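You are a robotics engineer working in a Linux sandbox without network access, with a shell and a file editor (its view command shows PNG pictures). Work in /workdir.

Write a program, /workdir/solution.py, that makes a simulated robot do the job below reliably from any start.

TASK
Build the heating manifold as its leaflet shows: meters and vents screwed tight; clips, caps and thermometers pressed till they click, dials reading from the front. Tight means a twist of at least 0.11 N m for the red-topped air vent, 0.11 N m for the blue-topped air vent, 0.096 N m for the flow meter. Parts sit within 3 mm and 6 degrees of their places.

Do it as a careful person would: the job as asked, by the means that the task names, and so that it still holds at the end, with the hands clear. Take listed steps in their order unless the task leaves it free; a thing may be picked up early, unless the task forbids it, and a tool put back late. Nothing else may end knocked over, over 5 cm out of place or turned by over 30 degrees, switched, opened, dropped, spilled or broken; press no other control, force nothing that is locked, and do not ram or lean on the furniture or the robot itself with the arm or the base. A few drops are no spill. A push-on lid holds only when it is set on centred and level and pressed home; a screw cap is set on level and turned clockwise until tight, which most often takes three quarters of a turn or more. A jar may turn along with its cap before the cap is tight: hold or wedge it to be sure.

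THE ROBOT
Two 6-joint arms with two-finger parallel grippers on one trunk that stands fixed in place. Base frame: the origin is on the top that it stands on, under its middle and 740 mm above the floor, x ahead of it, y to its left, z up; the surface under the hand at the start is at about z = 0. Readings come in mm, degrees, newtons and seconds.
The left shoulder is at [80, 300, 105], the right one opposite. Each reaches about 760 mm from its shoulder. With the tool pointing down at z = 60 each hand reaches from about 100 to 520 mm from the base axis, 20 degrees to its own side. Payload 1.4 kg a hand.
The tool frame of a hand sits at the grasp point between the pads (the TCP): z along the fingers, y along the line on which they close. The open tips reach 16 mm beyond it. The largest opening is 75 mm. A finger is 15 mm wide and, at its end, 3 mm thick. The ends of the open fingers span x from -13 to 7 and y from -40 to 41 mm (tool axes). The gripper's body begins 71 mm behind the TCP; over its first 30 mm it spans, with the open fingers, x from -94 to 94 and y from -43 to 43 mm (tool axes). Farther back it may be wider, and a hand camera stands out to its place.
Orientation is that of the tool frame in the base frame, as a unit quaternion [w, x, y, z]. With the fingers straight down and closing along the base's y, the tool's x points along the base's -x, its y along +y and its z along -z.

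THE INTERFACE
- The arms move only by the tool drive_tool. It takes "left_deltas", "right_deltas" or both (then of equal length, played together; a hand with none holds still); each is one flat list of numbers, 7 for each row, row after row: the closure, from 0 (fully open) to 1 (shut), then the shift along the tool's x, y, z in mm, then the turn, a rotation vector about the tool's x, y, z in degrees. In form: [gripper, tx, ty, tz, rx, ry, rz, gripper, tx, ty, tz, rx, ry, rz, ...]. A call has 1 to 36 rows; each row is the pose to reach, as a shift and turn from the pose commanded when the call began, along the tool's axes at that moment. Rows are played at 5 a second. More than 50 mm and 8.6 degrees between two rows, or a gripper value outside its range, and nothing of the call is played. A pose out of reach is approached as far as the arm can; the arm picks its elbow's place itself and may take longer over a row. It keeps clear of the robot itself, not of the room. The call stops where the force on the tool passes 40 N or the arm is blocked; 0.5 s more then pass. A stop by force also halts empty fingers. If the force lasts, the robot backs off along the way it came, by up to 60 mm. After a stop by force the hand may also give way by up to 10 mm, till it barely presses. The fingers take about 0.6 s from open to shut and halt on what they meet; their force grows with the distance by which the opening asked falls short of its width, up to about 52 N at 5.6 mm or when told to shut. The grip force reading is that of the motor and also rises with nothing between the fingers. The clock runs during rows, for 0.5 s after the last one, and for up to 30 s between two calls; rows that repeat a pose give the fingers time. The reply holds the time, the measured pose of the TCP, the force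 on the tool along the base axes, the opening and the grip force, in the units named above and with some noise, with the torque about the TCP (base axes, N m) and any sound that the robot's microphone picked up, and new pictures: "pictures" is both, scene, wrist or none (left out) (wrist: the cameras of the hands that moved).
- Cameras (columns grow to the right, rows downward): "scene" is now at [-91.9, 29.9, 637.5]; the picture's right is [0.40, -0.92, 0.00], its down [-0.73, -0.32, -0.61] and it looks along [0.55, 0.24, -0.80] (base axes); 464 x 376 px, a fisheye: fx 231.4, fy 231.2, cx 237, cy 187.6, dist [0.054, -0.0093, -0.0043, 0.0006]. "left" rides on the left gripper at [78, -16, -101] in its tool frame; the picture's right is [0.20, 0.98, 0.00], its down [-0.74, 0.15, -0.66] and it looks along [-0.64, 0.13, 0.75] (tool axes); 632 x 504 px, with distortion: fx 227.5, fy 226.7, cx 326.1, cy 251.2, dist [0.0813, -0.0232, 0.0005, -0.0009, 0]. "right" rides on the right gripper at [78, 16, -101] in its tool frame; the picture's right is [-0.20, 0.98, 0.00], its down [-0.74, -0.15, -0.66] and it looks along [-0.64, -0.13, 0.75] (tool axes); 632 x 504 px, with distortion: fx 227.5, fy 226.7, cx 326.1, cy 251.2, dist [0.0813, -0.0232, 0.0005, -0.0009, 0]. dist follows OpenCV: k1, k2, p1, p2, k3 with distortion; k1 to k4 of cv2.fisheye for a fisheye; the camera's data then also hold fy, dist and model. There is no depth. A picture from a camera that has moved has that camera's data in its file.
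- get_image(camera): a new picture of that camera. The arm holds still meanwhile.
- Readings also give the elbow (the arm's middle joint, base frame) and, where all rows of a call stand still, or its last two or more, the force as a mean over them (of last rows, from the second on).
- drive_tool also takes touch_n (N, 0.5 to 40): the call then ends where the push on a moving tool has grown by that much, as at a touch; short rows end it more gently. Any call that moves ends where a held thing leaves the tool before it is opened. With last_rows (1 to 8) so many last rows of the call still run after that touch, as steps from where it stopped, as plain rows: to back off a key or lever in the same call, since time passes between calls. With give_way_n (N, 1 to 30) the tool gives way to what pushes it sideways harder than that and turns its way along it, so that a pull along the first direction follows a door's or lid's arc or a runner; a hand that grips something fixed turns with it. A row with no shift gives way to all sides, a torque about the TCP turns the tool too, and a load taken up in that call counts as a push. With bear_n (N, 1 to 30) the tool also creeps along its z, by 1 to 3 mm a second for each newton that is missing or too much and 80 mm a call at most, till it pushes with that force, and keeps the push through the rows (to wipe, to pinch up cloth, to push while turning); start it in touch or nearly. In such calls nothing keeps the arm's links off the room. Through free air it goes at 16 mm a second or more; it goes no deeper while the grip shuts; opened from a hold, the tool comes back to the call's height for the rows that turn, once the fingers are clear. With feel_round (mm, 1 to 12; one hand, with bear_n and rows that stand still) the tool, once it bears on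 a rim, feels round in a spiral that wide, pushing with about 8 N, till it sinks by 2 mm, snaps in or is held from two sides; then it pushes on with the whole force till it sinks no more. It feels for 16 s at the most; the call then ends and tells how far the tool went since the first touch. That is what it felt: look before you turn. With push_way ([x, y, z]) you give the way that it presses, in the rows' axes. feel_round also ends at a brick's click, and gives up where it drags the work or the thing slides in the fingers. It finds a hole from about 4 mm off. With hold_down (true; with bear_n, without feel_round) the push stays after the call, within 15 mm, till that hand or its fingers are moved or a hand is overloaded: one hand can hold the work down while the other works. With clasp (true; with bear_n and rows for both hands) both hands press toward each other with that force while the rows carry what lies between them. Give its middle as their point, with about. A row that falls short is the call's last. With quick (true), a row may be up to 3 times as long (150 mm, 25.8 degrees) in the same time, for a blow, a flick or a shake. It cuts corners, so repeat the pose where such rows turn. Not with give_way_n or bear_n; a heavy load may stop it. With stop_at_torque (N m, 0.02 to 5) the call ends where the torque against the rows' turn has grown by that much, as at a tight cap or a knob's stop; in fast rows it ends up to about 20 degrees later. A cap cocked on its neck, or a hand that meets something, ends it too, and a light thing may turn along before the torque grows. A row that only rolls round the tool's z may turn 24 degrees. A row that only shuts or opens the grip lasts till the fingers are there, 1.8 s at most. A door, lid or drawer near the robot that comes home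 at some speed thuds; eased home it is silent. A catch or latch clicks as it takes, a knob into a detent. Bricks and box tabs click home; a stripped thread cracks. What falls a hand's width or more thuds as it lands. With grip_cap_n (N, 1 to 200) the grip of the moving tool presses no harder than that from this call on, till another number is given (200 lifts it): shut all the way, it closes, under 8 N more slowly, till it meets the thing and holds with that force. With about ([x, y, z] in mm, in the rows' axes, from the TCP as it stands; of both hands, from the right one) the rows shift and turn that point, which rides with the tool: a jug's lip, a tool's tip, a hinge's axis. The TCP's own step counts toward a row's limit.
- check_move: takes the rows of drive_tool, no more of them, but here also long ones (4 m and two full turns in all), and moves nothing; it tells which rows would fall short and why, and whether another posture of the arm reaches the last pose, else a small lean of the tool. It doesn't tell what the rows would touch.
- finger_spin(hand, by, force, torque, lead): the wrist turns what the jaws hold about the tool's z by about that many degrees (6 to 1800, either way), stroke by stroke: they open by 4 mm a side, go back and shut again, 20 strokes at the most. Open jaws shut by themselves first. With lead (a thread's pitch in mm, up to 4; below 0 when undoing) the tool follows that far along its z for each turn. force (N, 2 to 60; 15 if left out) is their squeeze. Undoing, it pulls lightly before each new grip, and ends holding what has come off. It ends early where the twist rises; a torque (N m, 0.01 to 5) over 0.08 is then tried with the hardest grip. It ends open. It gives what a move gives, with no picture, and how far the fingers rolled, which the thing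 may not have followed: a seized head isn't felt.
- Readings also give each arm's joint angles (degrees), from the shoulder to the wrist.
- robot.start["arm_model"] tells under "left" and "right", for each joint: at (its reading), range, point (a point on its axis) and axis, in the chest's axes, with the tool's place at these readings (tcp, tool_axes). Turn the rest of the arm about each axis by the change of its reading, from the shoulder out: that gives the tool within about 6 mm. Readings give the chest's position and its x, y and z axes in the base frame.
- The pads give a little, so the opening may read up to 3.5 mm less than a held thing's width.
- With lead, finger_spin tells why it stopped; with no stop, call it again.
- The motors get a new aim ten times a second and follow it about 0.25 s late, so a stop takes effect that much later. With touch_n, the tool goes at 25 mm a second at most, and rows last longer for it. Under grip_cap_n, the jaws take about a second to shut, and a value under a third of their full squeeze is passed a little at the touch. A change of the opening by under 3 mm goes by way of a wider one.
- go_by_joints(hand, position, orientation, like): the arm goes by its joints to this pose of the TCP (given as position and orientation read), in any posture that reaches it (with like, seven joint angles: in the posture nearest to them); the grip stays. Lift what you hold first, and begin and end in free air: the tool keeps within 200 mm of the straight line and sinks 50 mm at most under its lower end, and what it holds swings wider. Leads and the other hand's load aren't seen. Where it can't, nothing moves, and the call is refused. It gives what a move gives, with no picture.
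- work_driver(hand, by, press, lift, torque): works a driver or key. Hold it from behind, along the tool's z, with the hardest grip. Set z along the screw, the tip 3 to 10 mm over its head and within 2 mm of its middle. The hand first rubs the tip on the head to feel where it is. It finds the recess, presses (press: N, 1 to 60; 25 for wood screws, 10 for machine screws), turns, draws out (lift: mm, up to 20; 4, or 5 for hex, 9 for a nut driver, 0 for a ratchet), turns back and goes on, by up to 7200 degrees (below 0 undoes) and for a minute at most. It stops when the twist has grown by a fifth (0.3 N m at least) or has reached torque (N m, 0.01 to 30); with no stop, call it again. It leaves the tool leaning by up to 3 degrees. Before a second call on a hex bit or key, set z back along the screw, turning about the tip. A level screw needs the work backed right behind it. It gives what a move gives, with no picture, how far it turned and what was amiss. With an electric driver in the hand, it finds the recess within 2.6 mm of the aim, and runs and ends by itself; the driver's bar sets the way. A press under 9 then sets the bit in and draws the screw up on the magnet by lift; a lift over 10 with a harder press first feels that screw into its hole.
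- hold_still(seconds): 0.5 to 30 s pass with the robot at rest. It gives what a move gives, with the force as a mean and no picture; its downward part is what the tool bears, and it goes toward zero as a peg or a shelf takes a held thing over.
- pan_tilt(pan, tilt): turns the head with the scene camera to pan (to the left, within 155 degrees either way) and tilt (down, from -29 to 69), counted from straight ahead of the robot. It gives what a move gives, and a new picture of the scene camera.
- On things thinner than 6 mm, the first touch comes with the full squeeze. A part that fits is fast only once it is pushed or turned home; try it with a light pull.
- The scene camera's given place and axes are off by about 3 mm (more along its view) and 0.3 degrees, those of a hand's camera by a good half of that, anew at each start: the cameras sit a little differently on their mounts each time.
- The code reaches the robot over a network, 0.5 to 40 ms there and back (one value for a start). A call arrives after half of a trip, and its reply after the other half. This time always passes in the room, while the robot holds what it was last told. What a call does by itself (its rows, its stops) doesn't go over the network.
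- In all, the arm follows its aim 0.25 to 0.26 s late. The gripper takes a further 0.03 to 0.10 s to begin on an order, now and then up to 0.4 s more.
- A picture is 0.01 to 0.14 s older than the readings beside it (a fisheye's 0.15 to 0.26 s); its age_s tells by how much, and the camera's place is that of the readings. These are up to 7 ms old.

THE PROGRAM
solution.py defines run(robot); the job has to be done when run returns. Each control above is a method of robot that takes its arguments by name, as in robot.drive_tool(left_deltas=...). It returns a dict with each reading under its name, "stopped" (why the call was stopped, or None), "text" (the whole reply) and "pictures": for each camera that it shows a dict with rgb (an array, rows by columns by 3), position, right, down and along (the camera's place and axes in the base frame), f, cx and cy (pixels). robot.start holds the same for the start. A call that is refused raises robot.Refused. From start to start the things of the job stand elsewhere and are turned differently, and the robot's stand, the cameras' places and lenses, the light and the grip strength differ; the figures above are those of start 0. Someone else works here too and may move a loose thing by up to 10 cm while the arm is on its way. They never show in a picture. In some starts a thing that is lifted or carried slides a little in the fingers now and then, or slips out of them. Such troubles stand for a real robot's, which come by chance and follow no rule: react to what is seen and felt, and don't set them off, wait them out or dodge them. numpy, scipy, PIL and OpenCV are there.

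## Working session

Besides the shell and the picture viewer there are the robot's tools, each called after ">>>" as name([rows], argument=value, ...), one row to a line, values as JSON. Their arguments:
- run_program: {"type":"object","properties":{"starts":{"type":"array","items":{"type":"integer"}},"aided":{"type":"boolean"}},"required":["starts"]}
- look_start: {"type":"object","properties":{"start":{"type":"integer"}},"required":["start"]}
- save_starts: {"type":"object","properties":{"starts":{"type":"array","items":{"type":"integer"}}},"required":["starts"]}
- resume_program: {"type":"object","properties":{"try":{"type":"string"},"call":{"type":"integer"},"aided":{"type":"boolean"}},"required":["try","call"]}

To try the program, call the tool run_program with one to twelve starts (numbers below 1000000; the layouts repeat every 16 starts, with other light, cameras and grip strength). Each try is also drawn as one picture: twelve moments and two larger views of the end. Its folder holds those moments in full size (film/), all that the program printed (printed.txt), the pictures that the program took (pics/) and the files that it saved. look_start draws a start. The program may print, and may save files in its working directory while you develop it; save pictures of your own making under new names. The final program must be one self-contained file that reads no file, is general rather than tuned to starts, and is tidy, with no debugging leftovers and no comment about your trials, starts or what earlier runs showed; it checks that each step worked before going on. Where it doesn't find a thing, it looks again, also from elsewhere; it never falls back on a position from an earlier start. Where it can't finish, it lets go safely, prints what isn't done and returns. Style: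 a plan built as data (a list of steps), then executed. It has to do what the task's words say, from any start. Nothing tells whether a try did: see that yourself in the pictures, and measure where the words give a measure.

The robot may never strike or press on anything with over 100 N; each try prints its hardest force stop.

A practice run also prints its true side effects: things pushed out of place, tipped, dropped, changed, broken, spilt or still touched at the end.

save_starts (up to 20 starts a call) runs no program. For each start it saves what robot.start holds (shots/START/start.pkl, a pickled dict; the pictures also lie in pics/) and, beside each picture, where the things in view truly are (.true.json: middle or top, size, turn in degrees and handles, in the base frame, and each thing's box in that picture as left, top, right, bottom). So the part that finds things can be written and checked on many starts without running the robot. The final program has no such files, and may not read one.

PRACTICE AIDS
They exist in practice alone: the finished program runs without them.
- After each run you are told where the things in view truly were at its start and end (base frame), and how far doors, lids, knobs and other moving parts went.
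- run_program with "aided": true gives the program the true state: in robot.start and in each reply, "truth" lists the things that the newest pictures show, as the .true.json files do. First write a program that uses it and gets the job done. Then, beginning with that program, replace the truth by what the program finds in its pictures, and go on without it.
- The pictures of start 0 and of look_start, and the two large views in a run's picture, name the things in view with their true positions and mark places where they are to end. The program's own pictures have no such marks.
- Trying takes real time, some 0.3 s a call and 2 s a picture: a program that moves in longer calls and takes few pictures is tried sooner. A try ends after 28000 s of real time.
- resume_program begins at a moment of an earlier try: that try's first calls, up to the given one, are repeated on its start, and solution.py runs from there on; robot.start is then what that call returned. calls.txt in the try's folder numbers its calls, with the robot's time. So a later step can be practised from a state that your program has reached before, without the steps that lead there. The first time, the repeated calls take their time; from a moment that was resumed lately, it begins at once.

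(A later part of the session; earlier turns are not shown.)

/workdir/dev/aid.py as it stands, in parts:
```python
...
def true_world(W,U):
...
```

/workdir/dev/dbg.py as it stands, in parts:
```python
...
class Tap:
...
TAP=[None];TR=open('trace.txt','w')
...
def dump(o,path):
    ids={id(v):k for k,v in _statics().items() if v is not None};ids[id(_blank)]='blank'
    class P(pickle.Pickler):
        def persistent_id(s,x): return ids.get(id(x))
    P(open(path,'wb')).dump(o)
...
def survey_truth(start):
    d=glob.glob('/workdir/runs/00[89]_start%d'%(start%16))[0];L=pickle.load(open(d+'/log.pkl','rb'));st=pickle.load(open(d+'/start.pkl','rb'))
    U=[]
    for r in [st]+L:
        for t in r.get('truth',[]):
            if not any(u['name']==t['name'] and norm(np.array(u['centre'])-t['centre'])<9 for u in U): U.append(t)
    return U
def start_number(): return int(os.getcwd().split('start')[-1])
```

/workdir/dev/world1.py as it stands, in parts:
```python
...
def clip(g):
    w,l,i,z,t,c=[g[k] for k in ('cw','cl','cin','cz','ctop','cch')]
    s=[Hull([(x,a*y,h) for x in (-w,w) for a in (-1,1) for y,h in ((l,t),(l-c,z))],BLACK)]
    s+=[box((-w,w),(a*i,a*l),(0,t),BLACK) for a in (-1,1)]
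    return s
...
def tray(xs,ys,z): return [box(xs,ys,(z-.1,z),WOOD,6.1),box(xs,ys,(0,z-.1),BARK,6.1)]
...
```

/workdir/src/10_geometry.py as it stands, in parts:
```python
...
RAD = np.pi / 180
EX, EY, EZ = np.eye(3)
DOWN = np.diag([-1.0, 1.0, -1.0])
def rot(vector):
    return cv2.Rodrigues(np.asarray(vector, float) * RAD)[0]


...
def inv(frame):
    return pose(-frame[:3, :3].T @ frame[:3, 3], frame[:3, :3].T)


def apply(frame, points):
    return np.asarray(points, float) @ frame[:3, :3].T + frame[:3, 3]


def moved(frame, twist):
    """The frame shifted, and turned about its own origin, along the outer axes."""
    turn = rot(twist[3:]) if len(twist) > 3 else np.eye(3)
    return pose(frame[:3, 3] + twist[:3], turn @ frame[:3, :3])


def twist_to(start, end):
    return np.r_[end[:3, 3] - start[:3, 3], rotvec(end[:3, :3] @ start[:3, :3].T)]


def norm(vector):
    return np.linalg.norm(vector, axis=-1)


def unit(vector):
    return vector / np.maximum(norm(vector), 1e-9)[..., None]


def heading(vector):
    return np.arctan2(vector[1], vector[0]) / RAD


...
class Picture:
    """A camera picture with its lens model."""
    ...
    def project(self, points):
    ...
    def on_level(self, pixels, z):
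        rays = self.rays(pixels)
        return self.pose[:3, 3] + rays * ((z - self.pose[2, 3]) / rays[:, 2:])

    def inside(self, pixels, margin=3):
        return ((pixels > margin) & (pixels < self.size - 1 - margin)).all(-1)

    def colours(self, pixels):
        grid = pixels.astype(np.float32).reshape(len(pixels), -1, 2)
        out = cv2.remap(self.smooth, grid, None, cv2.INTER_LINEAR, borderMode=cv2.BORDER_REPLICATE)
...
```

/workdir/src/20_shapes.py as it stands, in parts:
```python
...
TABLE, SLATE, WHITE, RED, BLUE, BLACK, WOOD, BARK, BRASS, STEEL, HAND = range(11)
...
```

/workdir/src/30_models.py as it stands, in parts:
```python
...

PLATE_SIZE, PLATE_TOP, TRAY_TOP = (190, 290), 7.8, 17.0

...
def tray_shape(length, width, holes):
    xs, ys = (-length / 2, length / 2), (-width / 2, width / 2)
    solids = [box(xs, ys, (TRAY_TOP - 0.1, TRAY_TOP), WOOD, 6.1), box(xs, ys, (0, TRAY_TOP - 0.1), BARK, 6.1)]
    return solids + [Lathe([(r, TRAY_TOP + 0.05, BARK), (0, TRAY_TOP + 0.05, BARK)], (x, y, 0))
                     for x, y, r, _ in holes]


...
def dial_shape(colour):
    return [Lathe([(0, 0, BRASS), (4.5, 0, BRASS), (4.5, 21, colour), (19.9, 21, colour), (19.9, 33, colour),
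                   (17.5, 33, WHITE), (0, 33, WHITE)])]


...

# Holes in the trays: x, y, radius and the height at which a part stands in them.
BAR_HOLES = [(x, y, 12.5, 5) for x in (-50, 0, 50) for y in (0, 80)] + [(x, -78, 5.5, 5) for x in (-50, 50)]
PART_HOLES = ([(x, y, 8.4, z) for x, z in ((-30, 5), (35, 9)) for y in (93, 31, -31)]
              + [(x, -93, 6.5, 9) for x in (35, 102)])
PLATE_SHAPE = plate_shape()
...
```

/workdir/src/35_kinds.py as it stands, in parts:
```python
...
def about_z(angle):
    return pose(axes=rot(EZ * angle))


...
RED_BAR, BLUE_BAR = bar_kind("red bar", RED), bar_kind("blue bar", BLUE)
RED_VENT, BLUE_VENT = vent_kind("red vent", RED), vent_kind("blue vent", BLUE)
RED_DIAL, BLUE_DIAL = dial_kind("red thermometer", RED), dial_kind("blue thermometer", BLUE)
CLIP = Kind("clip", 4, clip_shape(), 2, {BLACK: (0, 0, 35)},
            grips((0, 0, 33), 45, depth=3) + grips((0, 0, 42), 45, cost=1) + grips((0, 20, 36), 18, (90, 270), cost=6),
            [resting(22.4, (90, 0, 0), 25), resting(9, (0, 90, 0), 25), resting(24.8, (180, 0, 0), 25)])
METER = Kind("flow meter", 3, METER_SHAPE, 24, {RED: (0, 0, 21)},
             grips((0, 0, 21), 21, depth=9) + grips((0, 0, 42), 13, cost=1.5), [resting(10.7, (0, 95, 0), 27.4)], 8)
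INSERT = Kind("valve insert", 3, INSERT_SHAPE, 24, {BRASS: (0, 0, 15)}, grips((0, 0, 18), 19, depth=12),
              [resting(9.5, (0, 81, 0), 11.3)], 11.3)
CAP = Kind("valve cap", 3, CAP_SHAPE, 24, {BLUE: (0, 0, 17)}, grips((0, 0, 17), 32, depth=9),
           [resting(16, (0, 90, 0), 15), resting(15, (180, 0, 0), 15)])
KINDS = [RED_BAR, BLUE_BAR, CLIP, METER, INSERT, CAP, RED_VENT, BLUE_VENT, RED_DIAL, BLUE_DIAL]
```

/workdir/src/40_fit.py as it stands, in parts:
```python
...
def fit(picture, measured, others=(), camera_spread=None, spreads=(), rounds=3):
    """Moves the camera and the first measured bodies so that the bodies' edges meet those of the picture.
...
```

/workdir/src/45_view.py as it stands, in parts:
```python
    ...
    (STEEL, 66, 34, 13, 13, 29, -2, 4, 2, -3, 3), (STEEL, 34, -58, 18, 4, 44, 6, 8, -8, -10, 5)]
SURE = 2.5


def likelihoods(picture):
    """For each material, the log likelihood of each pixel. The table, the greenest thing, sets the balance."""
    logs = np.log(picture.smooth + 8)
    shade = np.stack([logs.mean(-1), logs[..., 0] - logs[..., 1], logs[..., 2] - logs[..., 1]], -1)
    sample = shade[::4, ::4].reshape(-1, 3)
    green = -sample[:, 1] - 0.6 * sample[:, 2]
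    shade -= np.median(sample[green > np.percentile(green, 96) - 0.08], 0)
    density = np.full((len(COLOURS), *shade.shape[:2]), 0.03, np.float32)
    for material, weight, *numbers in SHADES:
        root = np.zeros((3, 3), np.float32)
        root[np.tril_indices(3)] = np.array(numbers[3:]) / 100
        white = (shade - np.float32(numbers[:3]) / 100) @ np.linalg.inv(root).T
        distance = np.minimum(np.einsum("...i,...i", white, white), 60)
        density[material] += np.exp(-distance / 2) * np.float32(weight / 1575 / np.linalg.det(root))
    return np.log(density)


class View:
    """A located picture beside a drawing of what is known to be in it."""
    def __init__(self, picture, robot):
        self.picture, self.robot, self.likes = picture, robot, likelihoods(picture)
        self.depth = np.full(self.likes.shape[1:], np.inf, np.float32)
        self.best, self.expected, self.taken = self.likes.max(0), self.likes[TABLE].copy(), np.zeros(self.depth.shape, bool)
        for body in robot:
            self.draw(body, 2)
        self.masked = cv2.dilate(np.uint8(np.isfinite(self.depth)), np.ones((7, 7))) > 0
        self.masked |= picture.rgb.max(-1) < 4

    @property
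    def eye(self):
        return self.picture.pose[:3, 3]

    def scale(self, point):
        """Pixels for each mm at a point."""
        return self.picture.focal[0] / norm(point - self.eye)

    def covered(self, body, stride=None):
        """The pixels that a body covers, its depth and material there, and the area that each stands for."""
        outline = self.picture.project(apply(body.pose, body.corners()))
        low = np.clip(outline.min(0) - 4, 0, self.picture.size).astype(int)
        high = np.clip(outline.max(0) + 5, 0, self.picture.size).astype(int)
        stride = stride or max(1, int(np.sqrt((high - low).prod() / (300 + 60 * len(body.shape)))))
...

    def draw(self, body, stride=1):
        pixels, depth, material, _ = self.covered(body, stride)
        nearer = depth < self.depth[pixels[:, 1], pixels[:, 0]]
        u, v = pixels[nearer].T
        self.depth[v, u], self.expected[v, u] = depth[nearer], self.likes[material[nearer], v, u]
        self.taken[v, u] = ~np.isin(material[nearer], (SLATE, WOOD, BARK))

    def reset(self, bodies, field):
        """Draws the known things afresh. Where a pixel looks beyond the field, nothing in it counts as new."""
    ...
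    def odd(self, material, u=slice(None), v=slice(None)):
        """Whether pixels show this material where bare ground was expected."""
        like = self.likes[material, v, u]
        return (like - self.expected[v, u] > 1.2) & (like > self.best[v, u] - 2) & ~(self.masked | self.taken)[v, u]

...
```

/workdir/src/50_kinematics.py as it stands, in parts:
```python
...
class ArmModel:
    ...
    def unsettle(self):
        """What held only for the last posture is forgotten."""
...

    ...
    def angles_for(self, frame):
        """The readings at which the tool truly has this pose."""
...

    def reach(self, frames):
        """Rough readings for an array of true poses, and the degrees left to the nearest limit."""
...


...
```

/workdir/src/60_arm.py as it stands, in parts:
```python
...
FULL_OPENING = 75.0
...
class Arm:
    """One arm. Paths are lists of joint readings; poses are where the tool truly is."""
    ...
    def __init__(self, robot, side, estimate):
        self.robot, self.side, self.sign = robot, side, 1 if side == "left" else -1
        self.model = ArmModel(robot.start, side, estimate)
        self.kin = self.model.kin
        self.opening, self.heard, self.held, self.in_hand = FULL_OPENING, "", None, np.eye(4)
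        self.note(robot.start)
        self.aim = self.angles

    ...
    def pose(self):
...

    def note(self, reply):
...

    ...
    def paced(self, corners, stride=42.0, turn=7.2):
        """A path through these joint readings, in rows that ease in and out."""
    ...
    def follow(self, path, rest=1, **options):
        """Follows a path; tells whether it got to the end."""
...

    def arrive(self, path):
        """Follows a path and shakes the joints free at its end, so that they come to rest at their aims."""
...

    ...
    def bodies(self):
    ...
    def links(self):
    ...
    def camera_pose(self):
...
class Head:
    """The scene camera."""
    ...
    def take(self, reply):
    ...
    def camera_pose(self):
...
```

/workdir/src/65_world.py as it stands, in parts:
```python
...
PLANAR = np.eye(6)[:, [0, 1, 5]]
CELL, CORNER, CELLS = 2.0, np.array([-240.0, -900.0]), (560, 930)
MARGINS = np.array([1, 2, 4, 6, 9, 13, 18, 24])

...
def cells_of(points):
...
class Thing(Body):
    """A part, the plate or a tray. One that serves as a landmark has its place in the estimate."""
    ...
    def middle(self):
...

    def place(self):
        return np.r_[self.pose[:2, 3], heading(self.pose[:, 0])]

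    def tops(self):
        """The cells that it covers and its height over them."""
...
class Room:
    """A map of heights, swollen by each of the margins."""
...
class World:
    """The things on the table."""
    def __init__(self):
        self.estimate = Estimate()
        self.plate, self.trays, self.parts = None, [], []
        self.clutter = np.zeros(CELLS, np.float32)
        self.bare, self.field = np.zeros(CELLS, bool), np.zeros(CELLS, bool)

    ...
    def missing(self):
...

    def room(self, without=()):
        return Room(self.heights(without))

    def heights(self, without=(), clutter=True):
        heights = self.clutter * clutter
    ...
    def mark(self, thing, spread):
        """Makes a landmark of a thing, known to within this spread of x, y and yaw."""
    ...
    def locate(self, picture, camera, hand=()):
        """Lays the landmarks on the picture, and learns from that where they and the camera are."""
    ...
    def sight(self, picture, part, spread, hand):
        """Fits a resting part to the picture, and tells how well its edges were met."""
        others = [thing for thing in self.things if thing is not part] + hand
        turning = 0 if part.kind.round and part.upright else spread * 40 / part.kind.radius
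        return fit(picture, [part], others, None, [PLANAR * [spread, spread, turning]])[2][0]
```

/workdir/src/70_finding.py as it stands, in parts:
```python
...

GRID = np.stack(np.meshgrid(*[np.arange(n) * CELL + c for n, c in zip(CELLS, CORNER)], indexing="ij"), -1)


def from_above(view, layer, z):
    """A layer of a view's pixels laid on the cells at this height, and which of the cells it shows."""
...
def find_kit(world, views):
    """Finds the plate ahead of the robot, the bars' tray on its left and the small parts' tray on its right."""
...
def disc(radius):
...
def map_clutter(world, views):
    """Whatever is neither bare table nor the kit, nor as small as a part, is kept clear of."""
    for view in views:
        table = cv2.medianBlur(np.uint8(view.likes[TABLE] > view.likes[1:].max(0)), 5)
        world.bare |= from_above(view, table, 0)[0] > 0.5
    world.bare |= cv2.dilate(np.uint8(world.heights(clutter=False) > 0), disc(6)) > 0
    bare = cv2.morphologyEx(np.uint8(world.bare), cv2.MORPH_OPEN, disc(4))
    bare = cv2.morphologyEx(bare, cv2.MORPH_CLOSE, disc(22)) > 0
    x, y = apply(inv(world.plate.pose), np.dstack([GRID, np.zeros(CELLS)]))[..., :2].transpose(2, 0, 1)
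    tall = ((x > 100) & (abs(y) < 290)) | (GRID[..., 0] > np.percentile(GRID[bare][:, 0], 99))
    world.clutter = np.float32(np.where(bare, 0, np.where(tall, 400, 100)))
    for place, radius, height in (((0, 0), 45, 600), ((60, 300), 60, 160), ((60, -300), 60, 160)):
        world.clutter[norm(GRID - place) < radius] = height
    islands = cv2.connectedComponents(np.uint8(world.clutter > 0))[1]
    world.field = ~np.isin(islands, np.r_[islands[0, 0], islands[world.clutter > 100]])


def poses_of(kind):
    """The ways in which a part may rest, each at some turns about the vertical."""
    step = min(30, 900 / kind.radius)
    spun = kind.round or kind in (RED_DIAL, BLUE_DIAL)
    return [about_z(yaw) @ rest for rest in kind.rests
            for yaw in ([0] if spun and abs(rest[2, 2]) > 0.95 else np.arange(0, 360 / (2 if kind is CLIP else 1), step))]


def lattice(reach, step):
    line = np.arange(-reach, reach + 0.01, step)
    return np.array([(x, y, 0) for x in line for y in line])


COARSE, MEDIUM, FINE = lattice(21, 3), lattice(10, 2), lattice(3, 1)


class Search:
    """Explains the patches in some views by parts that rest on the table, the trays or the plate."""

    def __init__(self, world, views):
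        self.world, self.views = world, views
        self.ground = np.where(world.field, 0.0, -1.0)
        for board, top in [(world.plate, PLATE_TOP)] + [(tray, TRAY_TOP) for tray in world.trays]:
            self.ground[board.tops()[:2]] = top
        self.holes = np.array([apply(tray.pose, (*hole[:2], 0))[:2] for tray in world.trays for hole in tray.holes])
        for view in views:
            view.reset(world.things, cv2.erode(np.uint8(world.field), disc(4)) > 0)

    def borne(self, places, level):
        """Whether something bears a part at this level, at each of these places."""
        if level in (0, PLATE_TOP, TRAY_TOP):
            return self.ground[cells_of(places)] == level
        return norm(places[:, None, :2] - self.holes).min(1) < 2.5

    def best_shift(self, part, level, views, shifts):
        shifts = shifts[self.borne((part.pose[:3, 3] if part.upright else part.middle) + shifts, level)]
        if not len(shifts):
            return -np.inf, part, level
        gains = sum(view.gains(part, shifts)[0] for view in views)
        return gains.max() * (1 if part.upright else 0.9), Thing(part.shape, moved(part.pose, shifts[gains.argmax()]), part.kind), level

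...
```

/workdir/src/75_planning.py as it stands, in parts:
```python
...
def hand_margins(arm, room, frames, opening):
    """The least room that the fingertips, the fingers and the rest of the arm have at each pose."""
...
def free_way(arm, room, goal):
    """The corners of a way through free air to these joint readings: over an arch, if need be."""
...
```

View /workdir/tmp/a.png

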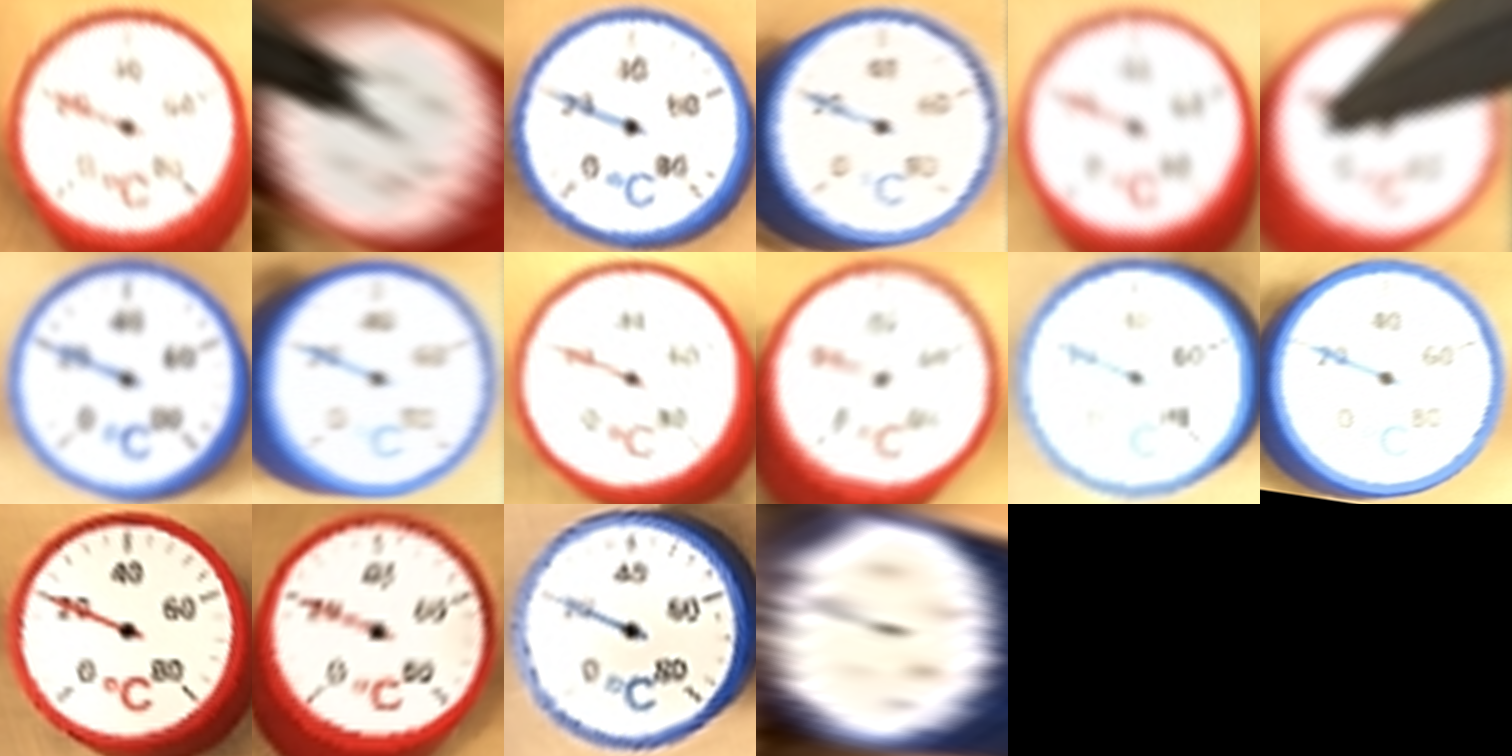

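```bash
cd /workdir
mv src/80_handling.py dev/old80.py
python - <<'E'
s=open('/workdir/src/45_view.py').read()
s=s.replace('''SURE = 2.5
''','''SURE = 25
''')
s=s.replace('"""For each material, the log likelihood of each pixel. The table, the greenest thing, sets the balance."""','"""For each material, each pixel\'s log likelihood in tenths. The table, the greenest thing, sets the balance."""')
s=s.replace("return np.log(density)","return np.rint(10 * np.log(density)).astype(np.int8)")
s=s.replace("self.expected[v, u] > 1.2) & (like > self.best[v, u] - 2)","self.expected[v, u] > 12) & (like > self.best[v, u] - 20)")
s=s.replace('''        self.depth = np.full(self.likes.shape[1:], np.inf, np.float32)
        self.best, self.expected, self.taken = self.likes.max(0), self.likes[TABLE].copy(), np.zeros(self.depth.shape, bool)
''','''        self.best, self.expected = self.likes.max(0), self.likes[TABLE].copy()
        self.depth, self.taken = np.full(self.best.shape, np.inf, np.float32), np.zeros(self.best.shape, bool)
''')
s=s.replace('''    def draw(self, body, stride=1):''','''    def shows(self, point):
        """The scale at which a point shows; zero if it is hidden or out of the picture."""
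        pixel = self.picture.project(point)
        if not self.picture.inside(pixel, 8) or (point - self.eye) @ self.picture.pose[:3, 2] < 0:
            return 0
        u, v = pixel.astype(int)
        return self.scale(point) * (not self.masked[v, u] and self.depth[v, u] > norm(point - self.eye) - 25)

    def draw(self, body, stride=1):''')
s+='''

# The ink on a thermometer's face: radius, angle and weight of the hub, the needle, the numerals and the unit.
DIAL_INK = np.array([(0, 0, 1.5), *[(r, 157.5, 1) for r in (3, 5.5, 8, 10.5, 13)],
                     (9.7, 225, 0.6), (9.7, 90, 1), (9.7, 22.5, 1), (9.7, -45, 1), (10.3, 272, 1.5)])


def dial_spin(picture, dial):
    """By how much a thermometer's face is turned from the pose it is thought to have."""
    face = np.dstack([*(np.mgrid[-80:81, -80:81] / 4), np.full((161, 161), DIAL_TOP)])
    ink = -picture.colours(picture.project(apply(dial.pose, face))).min(-1)
    ink = cv2.GaussianBlur(ink, (0, 0), 3.2)
    ink = np.minimum(ink - np.median(ink[30:130, 30:130]), 90)
    spins = np.arange(-180, 180, 0.5)
    radius, angle, weight = DIAL_INK.T
    angles = (angle + spins[:, None]) * RAD
    marks = np.dstack([np.cos(angles), np.sin(angles)]) * radius[:, None] * 4 + 80
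    scores = [cv2.remap(ink, np.float32(marks + shift)[..., ::-1].copy(), None, cv2.INTER_LINEAR) @ weight
              for shift in itertools.product(range(-4, 5), repeat=2)]
    return spins[np.max(scores, 0).argmax()]
'''
open('/workdir/src/45_view.py','w').write(s)

s=open('/workdir/src/30_models.py').read()
s=s.replace("PLATE_SIZE, PLATE_TOP, TRAY_TOP = (190, 290), 7.8, 17.0","PLATE_SIZE, PLATE_TOP, TRAY_TOP, DIAL_TOP = (190, 290), 7.8, 17.0, 33.0")
s=s.replace('''(19.9, 21, colour), (19.9, 33, colour),
                   (17.5, 33, WHITE), (0, 33, WHITE)])]''','''(19.9, 21, colour), (19.9, DIAL_TOP, colour),
                   (17.5, DIAL_TOP, WHITE), (0, DIAL_TOP, WHITE)])]''')
s=s.replace('''# Holes in the trays: x, y, radius and the height at which a part stands in them.
BAR_HOLES = [(x, y, 12.5, 5) for x in (-50, 0, 50) for y in (0, 80)] + [(x, -78, 5.5, 5) for x in (-50, 50)]
PART_HOLES = ([(x, y, 8.4, z) for x, z in ((-30, 5), (35, 9)) for y in (93, 31, -31)]
              + [(x, -93, 6.5, 9) for x in (35, 102)])''','''# Holes in the trays: x, y and radius.
BAR_HOLES = [(x, y, 12.5) for x in (-50, 0, 50) for y in (0, 80)] + [(x, -78, 5.5) for x in (-50, 50)]
PART_HOLES = [(x, y, 8.4) for x in (-30, 35) for y in (93, 31, -31)] + [(x, -93, 6.5) for x in (35, 102)]''')
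s=s.replace("for x, y, r, _ in holes]","for x, y, r in holes]")
open('/workdir/src/30_models.py','w').write(s)

s=open('/workdir/src/35_kinds.py').read()
s=s.replace("KINDS = [RED_BAR, BLUE_BAR, CLIP, METER, INSERT, CAP, RED_VENT, BLUE_VENT, RED_DIAL, BLUE_DIAL]","BARS, VENTS, DIALS = [RED_BAR, BLUE_BAR], [RED_VENT, BLUE_VENT], [RED_DIAL, BLUE_DIAL]\nKINDS = [*BARS, CLIP, METER, INSERT, CAP, *VENTS, *DIALS]")
open('/workdir/src/35_kinds.py','w').write(s)

s=open('/workdir/src/65_world.py').read()
s=s.replace('''        turning = 0 if part.kind.round and part.upright else spread * 40 / part.kind.radius
        return fit(picture, [part], others, None, [PLANAR * [spread, spread, turning]])[2][0]
''','''        turning = 0 if part.spun else spread * 40 / part.kind.radius
        support = fit(picture, [part], others, None, [PLANAR * [spread, spread, turning]])[2][0]
        if part.kind in DIALS and part.upright:
            part.pose = part.pose @ about_z(dial_spin(picture, part))
        return support
''')
s=s.replace('''    def place(self):''','''    @property
    def spun(self):
        """Whether its outline stays the same as it turns about the vertical."""
        return (self.kind.round or self.kind in DIALS) and abs(self.pose[2, 2]) > 0.95

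    def place(self):''')
s=s.replace('''        self.clutter = np.zeros(CELLS, np.float32)
''','''        self.clutter = np.float32(np.where(GRID[..., 0] > 500, 400, 0))
''')
s=s.replace('''MARGINS = np.array''','''GRID = np.stack(np.meshgrid(*[np.arange(n) * CELL + c for n, c in zip(CELLS, CORNER)], indexing="ij"), -1)
MARGINS = np.array''')
s=s.replace('''    def room(self, without=()):
        return Room(self.heights(without))
''','''    def room(self, without=()):
        """While a part is missing, it may be anywhere."""
        return Room(np.maximum(self.heights(without), np.float32(70 * self.searching)))
''')
s=s.replace("self.plate, self.trays, self.parts = None, [], []","self.plate, self.trays, self.parts, self.searching = None, [], [], True")
s=s.replace('"""While a part is missing, it may be anywhere."""','"""The room for the arms. During a search, a part may stand anywhere."""')
open('/workdir/src/65_world.py','w').write(s)

s=open('/workdir/src/70_finding.py').read()
s=s.replace('''GRID = np.stack(np.meshgrid(*[np.arange(n) * CELL + c for n, c in zip(CELLS, CORNER)], indexing="ij"), -1)

''','')
s=s.replace("(((0, 0), 45, 600)","(((0, 0), 55, 600)")
s=s[:s.index('def poses_of')]+'''def poses_of(kind):
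    """The ways in which a part may rest, each at some turns about the vertical."""
    yaws = np.arange(0, 180 if kind is CLIP else 360, min(30, 900 / kind.radius))
    return [about_z(yaw) @ rest for rest in kind.rests for yaw in ([0] if Thing((), rest, kind).spun else yaws)]


def lattice(reach, step):
    line = np.arange(-reach, reach + 0.01, step)
    return np.array([(x, y, 0) for x in line for y in line])


COARSE, MEDIUM, FINE = lattice(21, 3), lattice(10, 2), lattice(3, 1)


@dataclass
class Guess:
    """A part that may rest at this level, and how much of the views it would explain."""

    gain: float = -np.inf
    part: Thing = None
    level: float = 0.0


def best_of(guesses):
    return max(guesses, key=lambda guess: guess.gain, default=Guess())


class Search:
    """Explains the odd patches in some views by parts that rest on the table, the trays or the plate."""

    def __init__(self, world):
        self.world, self.views, self.doubtful, self.demand = world, [], [], 1.0
        self.holes = np.array([apply(tray.pose, (x, y, 0)) for tray in world.trays for x, y, _ in tray.holes])
        self.ground = np.zeros(CELLS)

    def add(self, views):
        """Takes in new views and looks in them for the parts that are missing."""
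        world = self.world
        self.ground = np.where(world.field, 0.0, -1.0)
        for board, top in [(world.plate, PLATE_TOP)] + [(tray, TRAY_TOP) for tray in world.trays]:
            self.ground[board.tops()[:2]] = top
        for view in views:
            view.reset(world.things, cv2.erode(np.uint8(world.field), disc(4)) > 0)
        self.views += views
        for material, among in [(RED, BARS), (BLUE, BARS)] + [(m, KINDS[2:]) for m in (RED, BLUE, BLACK, BRASS)]:
            for view, pixel in itertools.islice(self.signs(views, material), 30):
                kinds = [kind for kind in world.missing() if kind in among and material in kind.signs]
                if not kinds:
                    break
                self.judge(best_of([self.explain(view, pixel, material, kind) for kind in kinds]))
        doubtful, self.doubtful = self.doubtful, []
        sunk = [Guess(0, Thing(INSERT.shape, pose(hole + EZ * (TRAY_TOP - INSERT.sink)), INSERT), TRAY_TOP - INSERT.sink)
                for hole in self.holes]
        for guess in sorted(doubtful, key=lambda guess: -guess.gain) + sunk:
            if guess.part.kind in world.missing():
                self.judge(self.polish(guess, self.clearest(guess.part.middle)))

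    def signs(self, views, material):
        """Odd patches, the largest first, and no more than three for one place."""
        patches = [(radius, view, pixel) for view in views for pixel, radius in zip(*view.patches(material))]
        rays = []
        for radius, view, pixel in sorted(patches, key=lambda patch: -patch[0]):
            ray = np.vstack([view.picture.on_level(pixel, z) for z in range(10, 71, 6)])
            plausible = 1.5 < radius / view.scale(ray[3]) < 25 and view.odd(material, *pixel)
            if plausible and sum(norm(ray - other).min() < 9 for other in rays) < 3:
                rays.append(ray)
                yield view, pixel

    def clearest(self, point):
        """The views that show a point from nearest by."""
        return [view for view in sorted(self.views, key=lambda view: -view.shows(point))[:4] if view.shows(point)]

    def shifted(self, part, level, views, shifts):
        """The best of some shifts of a part, among those at which something bears it at this level."""
        places = (part.pose[:3, 3] if part.upright else part.middle) + shifts
        if level in (0, PLATE_TOP, TRAY_TOP):
            shifts = shifts[self.ground[cells_of(places)] == level]
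        else:
            shifts = shifts[norm((places[:, None] - self.holes)[..., :2]).min(1) < 2.5]
        if not len(shifts) or not views:
            return Guess()
        gains = sum(view.gains(part, shifts)[0] for view in views) * (1 if part.upright else 0.9)
        return Guess(gains.max(), Thing(part.shape, moved(part.pose, shifts[gains.argmax()]), part.kind), level)

    def explain(self, view, pixel, material, kind):
        """The best guess at a part of this kind whose sign is at this pixel."""
        tries = {}
        for frame in poses_of(kind):
            sign = apply(frame, kind.signs[material])
            for level in {0, PLATE_TOP, TRAY_TOP, TRAY_TOP - kind.sink * (frame[2, 2] > 0.95)}:
                part = Thing(kind.shape, moved(frame, view.picture.on_level(pixel, level + sign[2])[0] - sign), kind)
                guess = self.shifted(part, level, [view], COARSE)
                ways = (level, *frame[2, :3].round(), abs(frame[2, 2]) < 0.95 and frame[0, 2] > 0)
                tries[ways] = best_of([guess, tries.get(ways, Guess())])
        tries = [guess for guess in sorted(tries.values(), key=lambda guess: -guess.gain)[:5] if guess.gain > 0]
        views = self.clearest(tries[0].part.middle) if tries else []
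        return best_of([self.polish(guess, views) for guess in tries])

    def polish(self, guess, views):
        best = self.shifted(guess.part, guess.level, views, MEDIUM)
        for step in (1, 0.4, 0) if best.part and not best.part.spun else (0,) * bool(best.part):
            part = best.part
            for yaw in np.unique([-step, step]) * min(12, 400 / part.kind.radius):
                frame = pose(part.middle) @ about_z(yaw) @ pose(-part.middle) @ part.pose
                best = best_of([best, self.shifted(Thing(part.shape, frame, part.kind), best.level, views, FINE)])
        return best

    def judge(self, guess):
        """Takes a guess into the world if its colours and its outline are confirmed from near enough."""
        part = guess.part
        views = self.clearest(part.middle) if guess.gain > 0 else []
        gains = np.array([view.gains(part)[:, 0] for view in views] + [(0, 30)])
        share = gains[:, 0].sum() / gains[:, 1].sum()
        if share < 0.22 or any(part.kind is kind and norm(part.middle - place) < 8 for kind, place in self.world.refuted):
            return
        fits = [(0, part.pose)]
        for i in np.argsort(-gains[:-1, 1])[:2]:
            if views[i].scale(part.middle) > 0.45:
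                part.pose = fits[0][1]
                fits.append((self.world.sight(views[i].picture, part, 1.5, views[i].robot), part.pose))
        support, part.pose = max(fits, key=lambda one: one[0])
        trace("offer", part, (guess.gain, share), support)
        if support > 0.25 and share + support > self.demand:
            self.world.parts.append(part)
            for view in self.views:
                view.draw(part)
        elif (support > 0.2 or len(fits) == 1) and all(norm(part.middle - old.part.middle) > 10 for old in self.doubtful):
            self.doubtful.append(guess)

    def interest(self, overview):
        """How much a closer look is worth at each cell: where the overview is odd or blind, and at doubtful parts."""
        odd = cv2.medianBlur(np.uint8((overview.best - overview.expected > 20) & ~overview.taken), 3)
        odd, shown = from_above(overview, odd, 12)
        interest = cv2.dilate(odd, disc(10)) + 0.1 * (1.1 - shown)
        for guess in self.doubtful:
            interest += 3 * (norm(GRID - guess.part.middle[:2]) < 16)
        return interest * (self.ground >= 0) * (GRID[..., 0] > 0)
'''
open('/workdir/src/70_finding.py','w').write(s)
s=open('/workdir/src/65_world.py').read()
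s=s.replace('''        self.bare, self.field =''','''        self.refuted = []
        self.bare, self.field =''')
open('/workdir/src/65_world.py','w').write(s)
E
cat > src/80_looking.py <<'E'


# ---------------------------------------------------------------------------
# Going about and looking
# ---------------------------------------------------------------------------


class Trouble(Exception):
    """Something did not go as planned."""


def reaching(arm, place, tilt, roll, lean=0):
    """A tool pose at a place: tilted away from the arm's base, leaning sideways and rolled about itself."""
    turn = rot(EZ * heading(np.array(place) - arm.kin.base)) @ rot(-EY * tilt) @ rot(EX * lean)
    return pose(place, turn @ rot(EZ * roll) @ DOWN)


class Lookout:
    """The poses from which a hand's camera can survey the table, and what it sees from them."""

    def __init__(self, arm):
        self.arm, self.lens = arm, Picture(arm.robot.start["pictures"][arm.side])
        self.lens.pose = arm.camera_pose()
        self.blind = cv2.dilate(np.uint8(View(self.lens, arm.bodies()).masked), np.ones((31, 31))) > 0
        self.lens.pose = np.eye(4)
        random = np.random.default_rng(0)
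        draws = random.uniform((-100, 170, 140, -5, -100, -30), (100, 560, 220, 35, 100, 30), (3000, 6))
        self.frames = np.array([reaching(arm, arm.kin.base + rot(EZ * bearing) @ (reach, 0, z), *turns)
                                for bearing, reach, z, *turns in draws])
        self.frames = self.frames[(arm.model.reach(self.frames)[1] > 10) & (self.frames[:, 1, 3] * arm.sign > -150)]

    def clarity(self, frames, points):
        """How well each point shows from each tool pose, from 0 to 1."""
        cameras = frames @ self.arm.model.camera
        rays = points - cameras[:, None, :3, 3]
        pixels = self.lens.project(rays @ cameras[:, :3, :3])
        u, v = np.clip(pixels, 0, self.lens.size - 1).astype(int).transpose(2, 0, 1)
        shown = self.lens.inside(pixels, 25) & ~self.blind[v, u]
        return shown * np.clip((500 - norm(rays)) / 200, 0, 1) * np.clip((-unit(rays)[..., 2] - 0.45) / 0.35, 0, 1)

    def best(self, room, points, worth):
        """The free pose that shows most of what is worth seeing, and how much that is."""
        values = self.clarity(self.frames, points) @ worth
        order = np.argsort(-values)[:150]
        free = (hand_margins(self.arm, room, self.frames[order], FULL_OPENING) >= 18).all(-1)
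        best = order[free.argmax()]
        return values[best] * free.any(), self.frames[best]


class Scout:
    """Two arms that take turns, and the cameras."""

    def __init__(self, robot):
        self.robot, self.world = robot, World()
        self.arms = [Arm(robot, side, self.world.estimate) for side in ("left", "right")]
        self.head, self.lookouts = Head(self.world.estimate), [Lookout(arm) for arm in self.arms]

    def in_view_of(self, arm):
        if arm.held:
            arm.held.pose = arm.pose @ arm.in_hand
        return arm.bodies() + [arm.held] * bool(arm.held)

    def view(self, picture):
        return View(picture, [body for arm in self.arms for body in arm.links() + self.in_view_of(arm)])

    def look(self, arm):
        """A picture from a hand, located by the landmarks in it."""
        arm.model.unsettle()
        picture = arm.picture()
        self.world.locate(picture, arm, self.in_view_of(arm))
        return picture

    def overview(self):
        view = self.view(self.head.take(self.robot.pan_tilt(pan=0, tilt=55)))
        if self.world.plate:
            self.world.locate(view.picture, self.head, view.robot)
        return view

    def travel(self, arm, goal, then=None):
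        """Takes the hand through free air to a pose, and then straight on to another."""
        for other in self.arms:
            if other is not arm and goal is not arm.parking:
                self.park(other)
        arm.model.unsettle()
        path = arm.paced(free_way(arm, self.world.room(), arm.model.angles_for(goal)))
        if not (arm.follow(path) if then is None else arm.arrive(path + arm.line(then, 15, goal))):
            raise Trouble("the arm was stopped on its way")

    def park(self, arm):
        if norm(twist_to(arm.pose, arm.parking)[:3]) > 30:
            self.travel(arm, arm.parking)

    def survey(self):
        """Finds the kit, learns where the arms truly are by looking at it, and finds the parts."""
        world = self.world
        views = [self.view(self.head.take(self.robot.start))]
        for arm in self.arms:
            self.park(arm)
        overview = self.overview()
        find_kit(world, [*views, overview])
        if not world.locate(overview.picture, self.head, overview.robot):
            raise Trouble("the plate and the trays are not to be seen")
        world.mark(world.plate, [0.01] * 3)
        map_clutter(world, [*views, overview])
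        views = []
        for arm in self.arms[::-1]:
            for place, tilt, roll in CHECK_VIEWS:
                place = apply(world.plate.pose, np.array(place) * [1, arm.sign, 1])
                frames = np.array([reaching(arm, place, more, roll * arm.sign) for more in range(tilt, 70, 2)])
                able = (arm.model.reach(frames)[1] > 5) & (hand_margins(arm, world.room(), frames, FULL_OPENING) > 12).all(-1)
                if able.any():
                    self.travel(arm, frames[able.argmax()])
                    views.append(self.view(self.look(arm)))
            views.append(self.overview())
        overview.picture.pose = self.head.camera_pose()
        self.hunt([overview, *views])

    def hunt(self, views, near=None):
        """Looks from one place after another till no part is missing. The first view is an overview."""
        world, search = self.world, Search(self.world)
        world.searching, unseen, arm = True, np.ones(CELLS)[::5, ::5], None
        points = np.dstack([GRID[::5, ::5], unseen * 20])
        try:
            for count in range(HUNT_VIEWS + 1):
                map_clutter(world, views)
                search.demand = max(1 - 0.03 * count, 0.7)
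                search.add(views)
                if not world.missing() or count == HUNT_VIEWS:
                    break
                interest = search.interest(search.views[0])
                if near is not None:
                    interest *= 1 + 5 * (norm(GRID - near[:2]) < 130)
                worth = (interest[::5, ::5] * unseen).ravel()
                chosen = np.argsort(-worth)[:500]
                offers = [(*lookout.best(world.room(), points.reshape(-1, 3)[chosen], worth[chosen]), lookout)
                          for lookout in self.lookouts]
                _, frame, lookout = max(offers, key=lambda offer: offer[0] * (1.5 if offer[2].arm is arm else 1))
                arm, arm.opening = lookout.arm, FULL_OPENING
                trace("hunt", [kind.name for kind in world.missing()], arm.side, frame[:3, 3], len(search.doubtful))
                self.travel(arm, frame)
                views = [self.view(self.look(arm))]
                unseen *= 1 - 0.9 * lookout.clarity(frame[None], points.reshape(-1, 3)).reshape(unseen.shape)
            map_clutter(world, [])
            keep_views(search)
        finally:
            world.searching = False


# Views of the kit that show an arm's errors: a place over the plate on the arm's side, a least tilt and a roll.
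CHECK_VIEWS = [((20, 330, 165), 15, -50), ((-30, 250, 140), 5, 60), ((0, 100, 140), 10, -80), ((20, 0, 130), 15, 80)]
HUNT_VIEWS = 14
E
python - <<'E'
s=open('/workdir/src/80_looking.py').read()
s=s.replace("                arm, arm.opening = lookout.arm, FULL_OPENING\n","                arm = lookout.arm\n                arm.opening = FULL_OPENING\n")
open('/workdir/src/80_looking.py','w').write(s)
s=open('/workdir/src/60_arm.py').read()
s=s.replace('''        self.note(robot.start)
''','''        self.parking = pose((130, 550 * self.sign, 200), rot(EZ * 75 * self.sign) @ rot(-EY * 20) @ DOWN)
        self.note(robot.start)
''')
open('/workdir/src/60_arm.py','w').write(s)
E
cat >> dev/dbg.py <<'E'
def keep_views(search):
    if os.environ.get('NOKEEP'): return
    os.makedirs('views',exist_ok=True)
    import copy
    out=[]
    for v in search.views:
        p=copy.copy(v.picture);p.smooth=None;out.append((p,[(b.shape,b.pose,b.held) for b in v.robot]))
    W=search.world
    dump((out,W),'views/%04d.pkl'%TAP[0].n)
_trace=trace
def trace(*a):
    if a and a[0]=='offer':
        if a[3]>.2: _trace('   offer',a[1].kind.name,a[1].middle.round(),'' if a[1].upright else 'lying',a[2][1],a[3])
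    else: _trace(*a)
E
cat > dev/ex13.py <<'E'
def run(robot):
    TAP[0]=Tap(robot);H=Scout(TAP[0]);W=H.world;t=time.process_time()
    H.survey();T=World();true_world(T,survey_truth(start_number()));G=W.plate.pose@inv(T.plate.pose)
    trace('done',TAP[0].t,time.process_time()-t,[k.name for k in W.missing()])
    for q in T.parts:
        q.pose=G@q.pose;c=[p for p in W.parts if p.kind is q.kind]
        p=min(c,key=lambda p:norm(p.middle-q.middle)) if c else None
        if not p or norm(p.middle-q.middle)>4 or p.upright!=q.upright or (p.upright and not p.kind.round and norm(twist_to(aligned(p.pose,q.pose,p.kind),p.pose)[3:])>4):
            trace('WRONG',q.kind.name,q.middle,q.upright,p and p.middle,p and p.upright,p and twist_to(p.pose,q.pose)[5])
    import resource;trace('mem',resource.getrusage(0).ru_maxrss//1024)
def aligned(frame, goal, kind):
    return min(goal @ kind.turns, key=lambda option: norm(twist_to(frame, option)[3:]))
E
dev/mk.sh dev/aid.py dev/dbg.py dev/ex13.py
```

```text
(no output)
```

>>> run_program(starts=[16,17], aided=true)

```text
start 16: the program ran to its end; ended at 100 s after 27 calls; force stops 0; side effects: none; picture: runs/017_start16/film.png
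truly, at the start (base frame, mm): red-ended manifold bar middle [364.0, 610.0, 42.0], turned 0.0 degrees; blue-ended manifold bar middle [263.0, 718.0, 37.0], turned 11.0 degrees; valve insert middle [536.0, -78.0, 10.0], turned -94.0 degrees; valve insert middle [225.0, -248.0, 15.0], turned -29.0 degrees; bar clip middle [265.0, 13.0, 42.0], turned -90.0 degrees; bar clip middle [265.0, -49.0, 42.0], turned -90.0 degrees; bar clip middle [250.0, -101.0, 42.0], turned 91.0 degrees; bar clip middle [265.0, -173.0, 42.0], turned -90.0 degrees; flow meter middle [400.0, 13.0, 38.0], turned -90.0 degrees; flow meter middle [400.0, -49.0, 38.0], turned -90.0 degrees; flow meter middle [400.0, -111.0, 38.0], turned -90.0 degrees; valve cap middle [467.0, 13.0, 32.0], turned -90.0 degrees; valve cap middle [458.0, -39.0, 32.0], turned -56.0 degrees; valve cap middle [455.0, -104.0, 32.0], turned 100.0 degrees; red-topped air vent middle [644.0, -124.0, 30.0], turned 58.0 degrees; blue-topped air vent middle [124.0, -175.0, 30.0], turned -77.0 degrees
truly, at the end (base frame, mm): red-ended manifold bar middle [364.0, 610.0, 42.0], turned 0.0 degrees; blue-ended manifold bar middle [263.0, 718.0, 37.0], turned 11.0 degrees; valve insert middle [168.0, 310.0, 15.0], turned -92.0 degrees; valve insert middle [536.0, -78.0, 10.0], turned -94.0 degrees; valve insert middle [225.0, -248.0, 15.0], turned -29.0 degrees; bar clip middle [265.0, 13.0, 42.0], turned -90.0 degrees; bar clip middle [265.0, -49.0, 42.0], turned -90.0 degrees; bar clip middle [250.0, -101.0, 42.0], turned 91.0 degrees; bar clip middle [265.0, -173.0, 42.0], turned -90.0 degrees; flow meter middle [400.0, 13.0, 38.0], turned -90.0 degrees; flow meter middle [400.0, -49.0, 38.0], turned -90.0 degrees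; flow meter middle [400.0, -111.0, 38.0], turned -90.0 degrees; valve cap middle [467.0, 13.0, 32.0], turned -90.0 degrees; valve cap middle [458.0, -39.0, 32.0], turned -56.0 degrees; valve cap middle [455.0, -104.0, 32.0], turned 100.0 degrees; blue-topped air vent middle [124.0, -175.0, 30.0], turned -77.0 degrees

start 17: the program ran to its end; ended at 174 s after 56 calls; force stops 0; side effects: none; picture: runs/017_start17/film.png
truly, at the start (base frame, mm): red-ended manifold bar middle [290.0, 531.0, 37.0], turned -1.0 degrees; blue-ended manifold bar middle [364.0, 330.0, 42.0], turned 0.0 degrees; valve insert middle [151.0, -222.0, 15.0], turned -120.0 degrees; valve insert middle [198.0, -41.0, 15.0], turned -177.0 degrees; bar clip middle [265.0, -187.0, 42.0], turned -90.0 degrees; bar clip middle [273.0, -236.0, 42.0], turned -81.0 degrees; bar clip middle [265.0, -311.0, 42.0], turned -90.0 degrees; bar clip middle [265.0, -373.0, 42.0], turned -90.0 degrees; flow meter middle [400.0, -187.0, 38.0], turned -90.0 degrees; flow meter middle [400.0, -249.0, 38.0], turned -90.0 degrees; flow meter middle [400.0, -311.0, 38.0], turned -90.0 degrees; valve cap middle [467.0, -187.0, 32.0], turned -90.0 degrees; valve cap middle [467.0, -249.0, 32.0], turned -90.0 degrees; valve cap middle [486.0, -317.0, 32.0], turned 86.0 degrees; red-topped air vent middle [279.0, -465.0, 14.0], turned 10.0 degrees; blue-topped air vent middle [552.0, -247.0, 30.0], turned 91.0 degrees
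truly, at the end (base frame, mm): red-ended manifold bar middle [290.0, 531.0, 37.0], turned -1.0 degrees; blue-ended manifold bar middle [364.0, 330.0, 42.0], turned 0.0 degrees; valve insert middle [151.0, -222.0, 15.0], turned -120.0 degrees; valve insert middle [198.0, -41.0, 15.0], turned -177.0 degrees; bar clip middle [265.0, -187.0, 42.0], turned -90.0 degrees; bar clip middle [273.0, -236.0, 42.0], turned -81.0 degrees; bar clip middle [265.0, -373.0, 42.0], turned -90.0 degrees; flow meter middle [400.0, -187.0, 38.0], turned -90.0 degrees; flow meter middle [400.0, -249.0, 38.0], turned -90.0 degrees; flow meter middle [400.0, -311.0, 38.0], turned -90.0 degrees; valve cap middle [467.0, -187.0, 32.0], turned -90.0 degrees; valve cap middle [467.0, -249.0, 32.0], turned -90.0 degrees; valve cap middle [486.0, -317.0, 32.0], turned 86.0 degrees; red-topped air vent middle [279.0, -465.0, 14.0], turned 10.0 degrees; blue-topped air vent middle [552.0, -247.0, 30.0], turned 91.0 degrees; dial thermometer middle [415.0, 252.0, 22.0], turned -90.0 degrees
```

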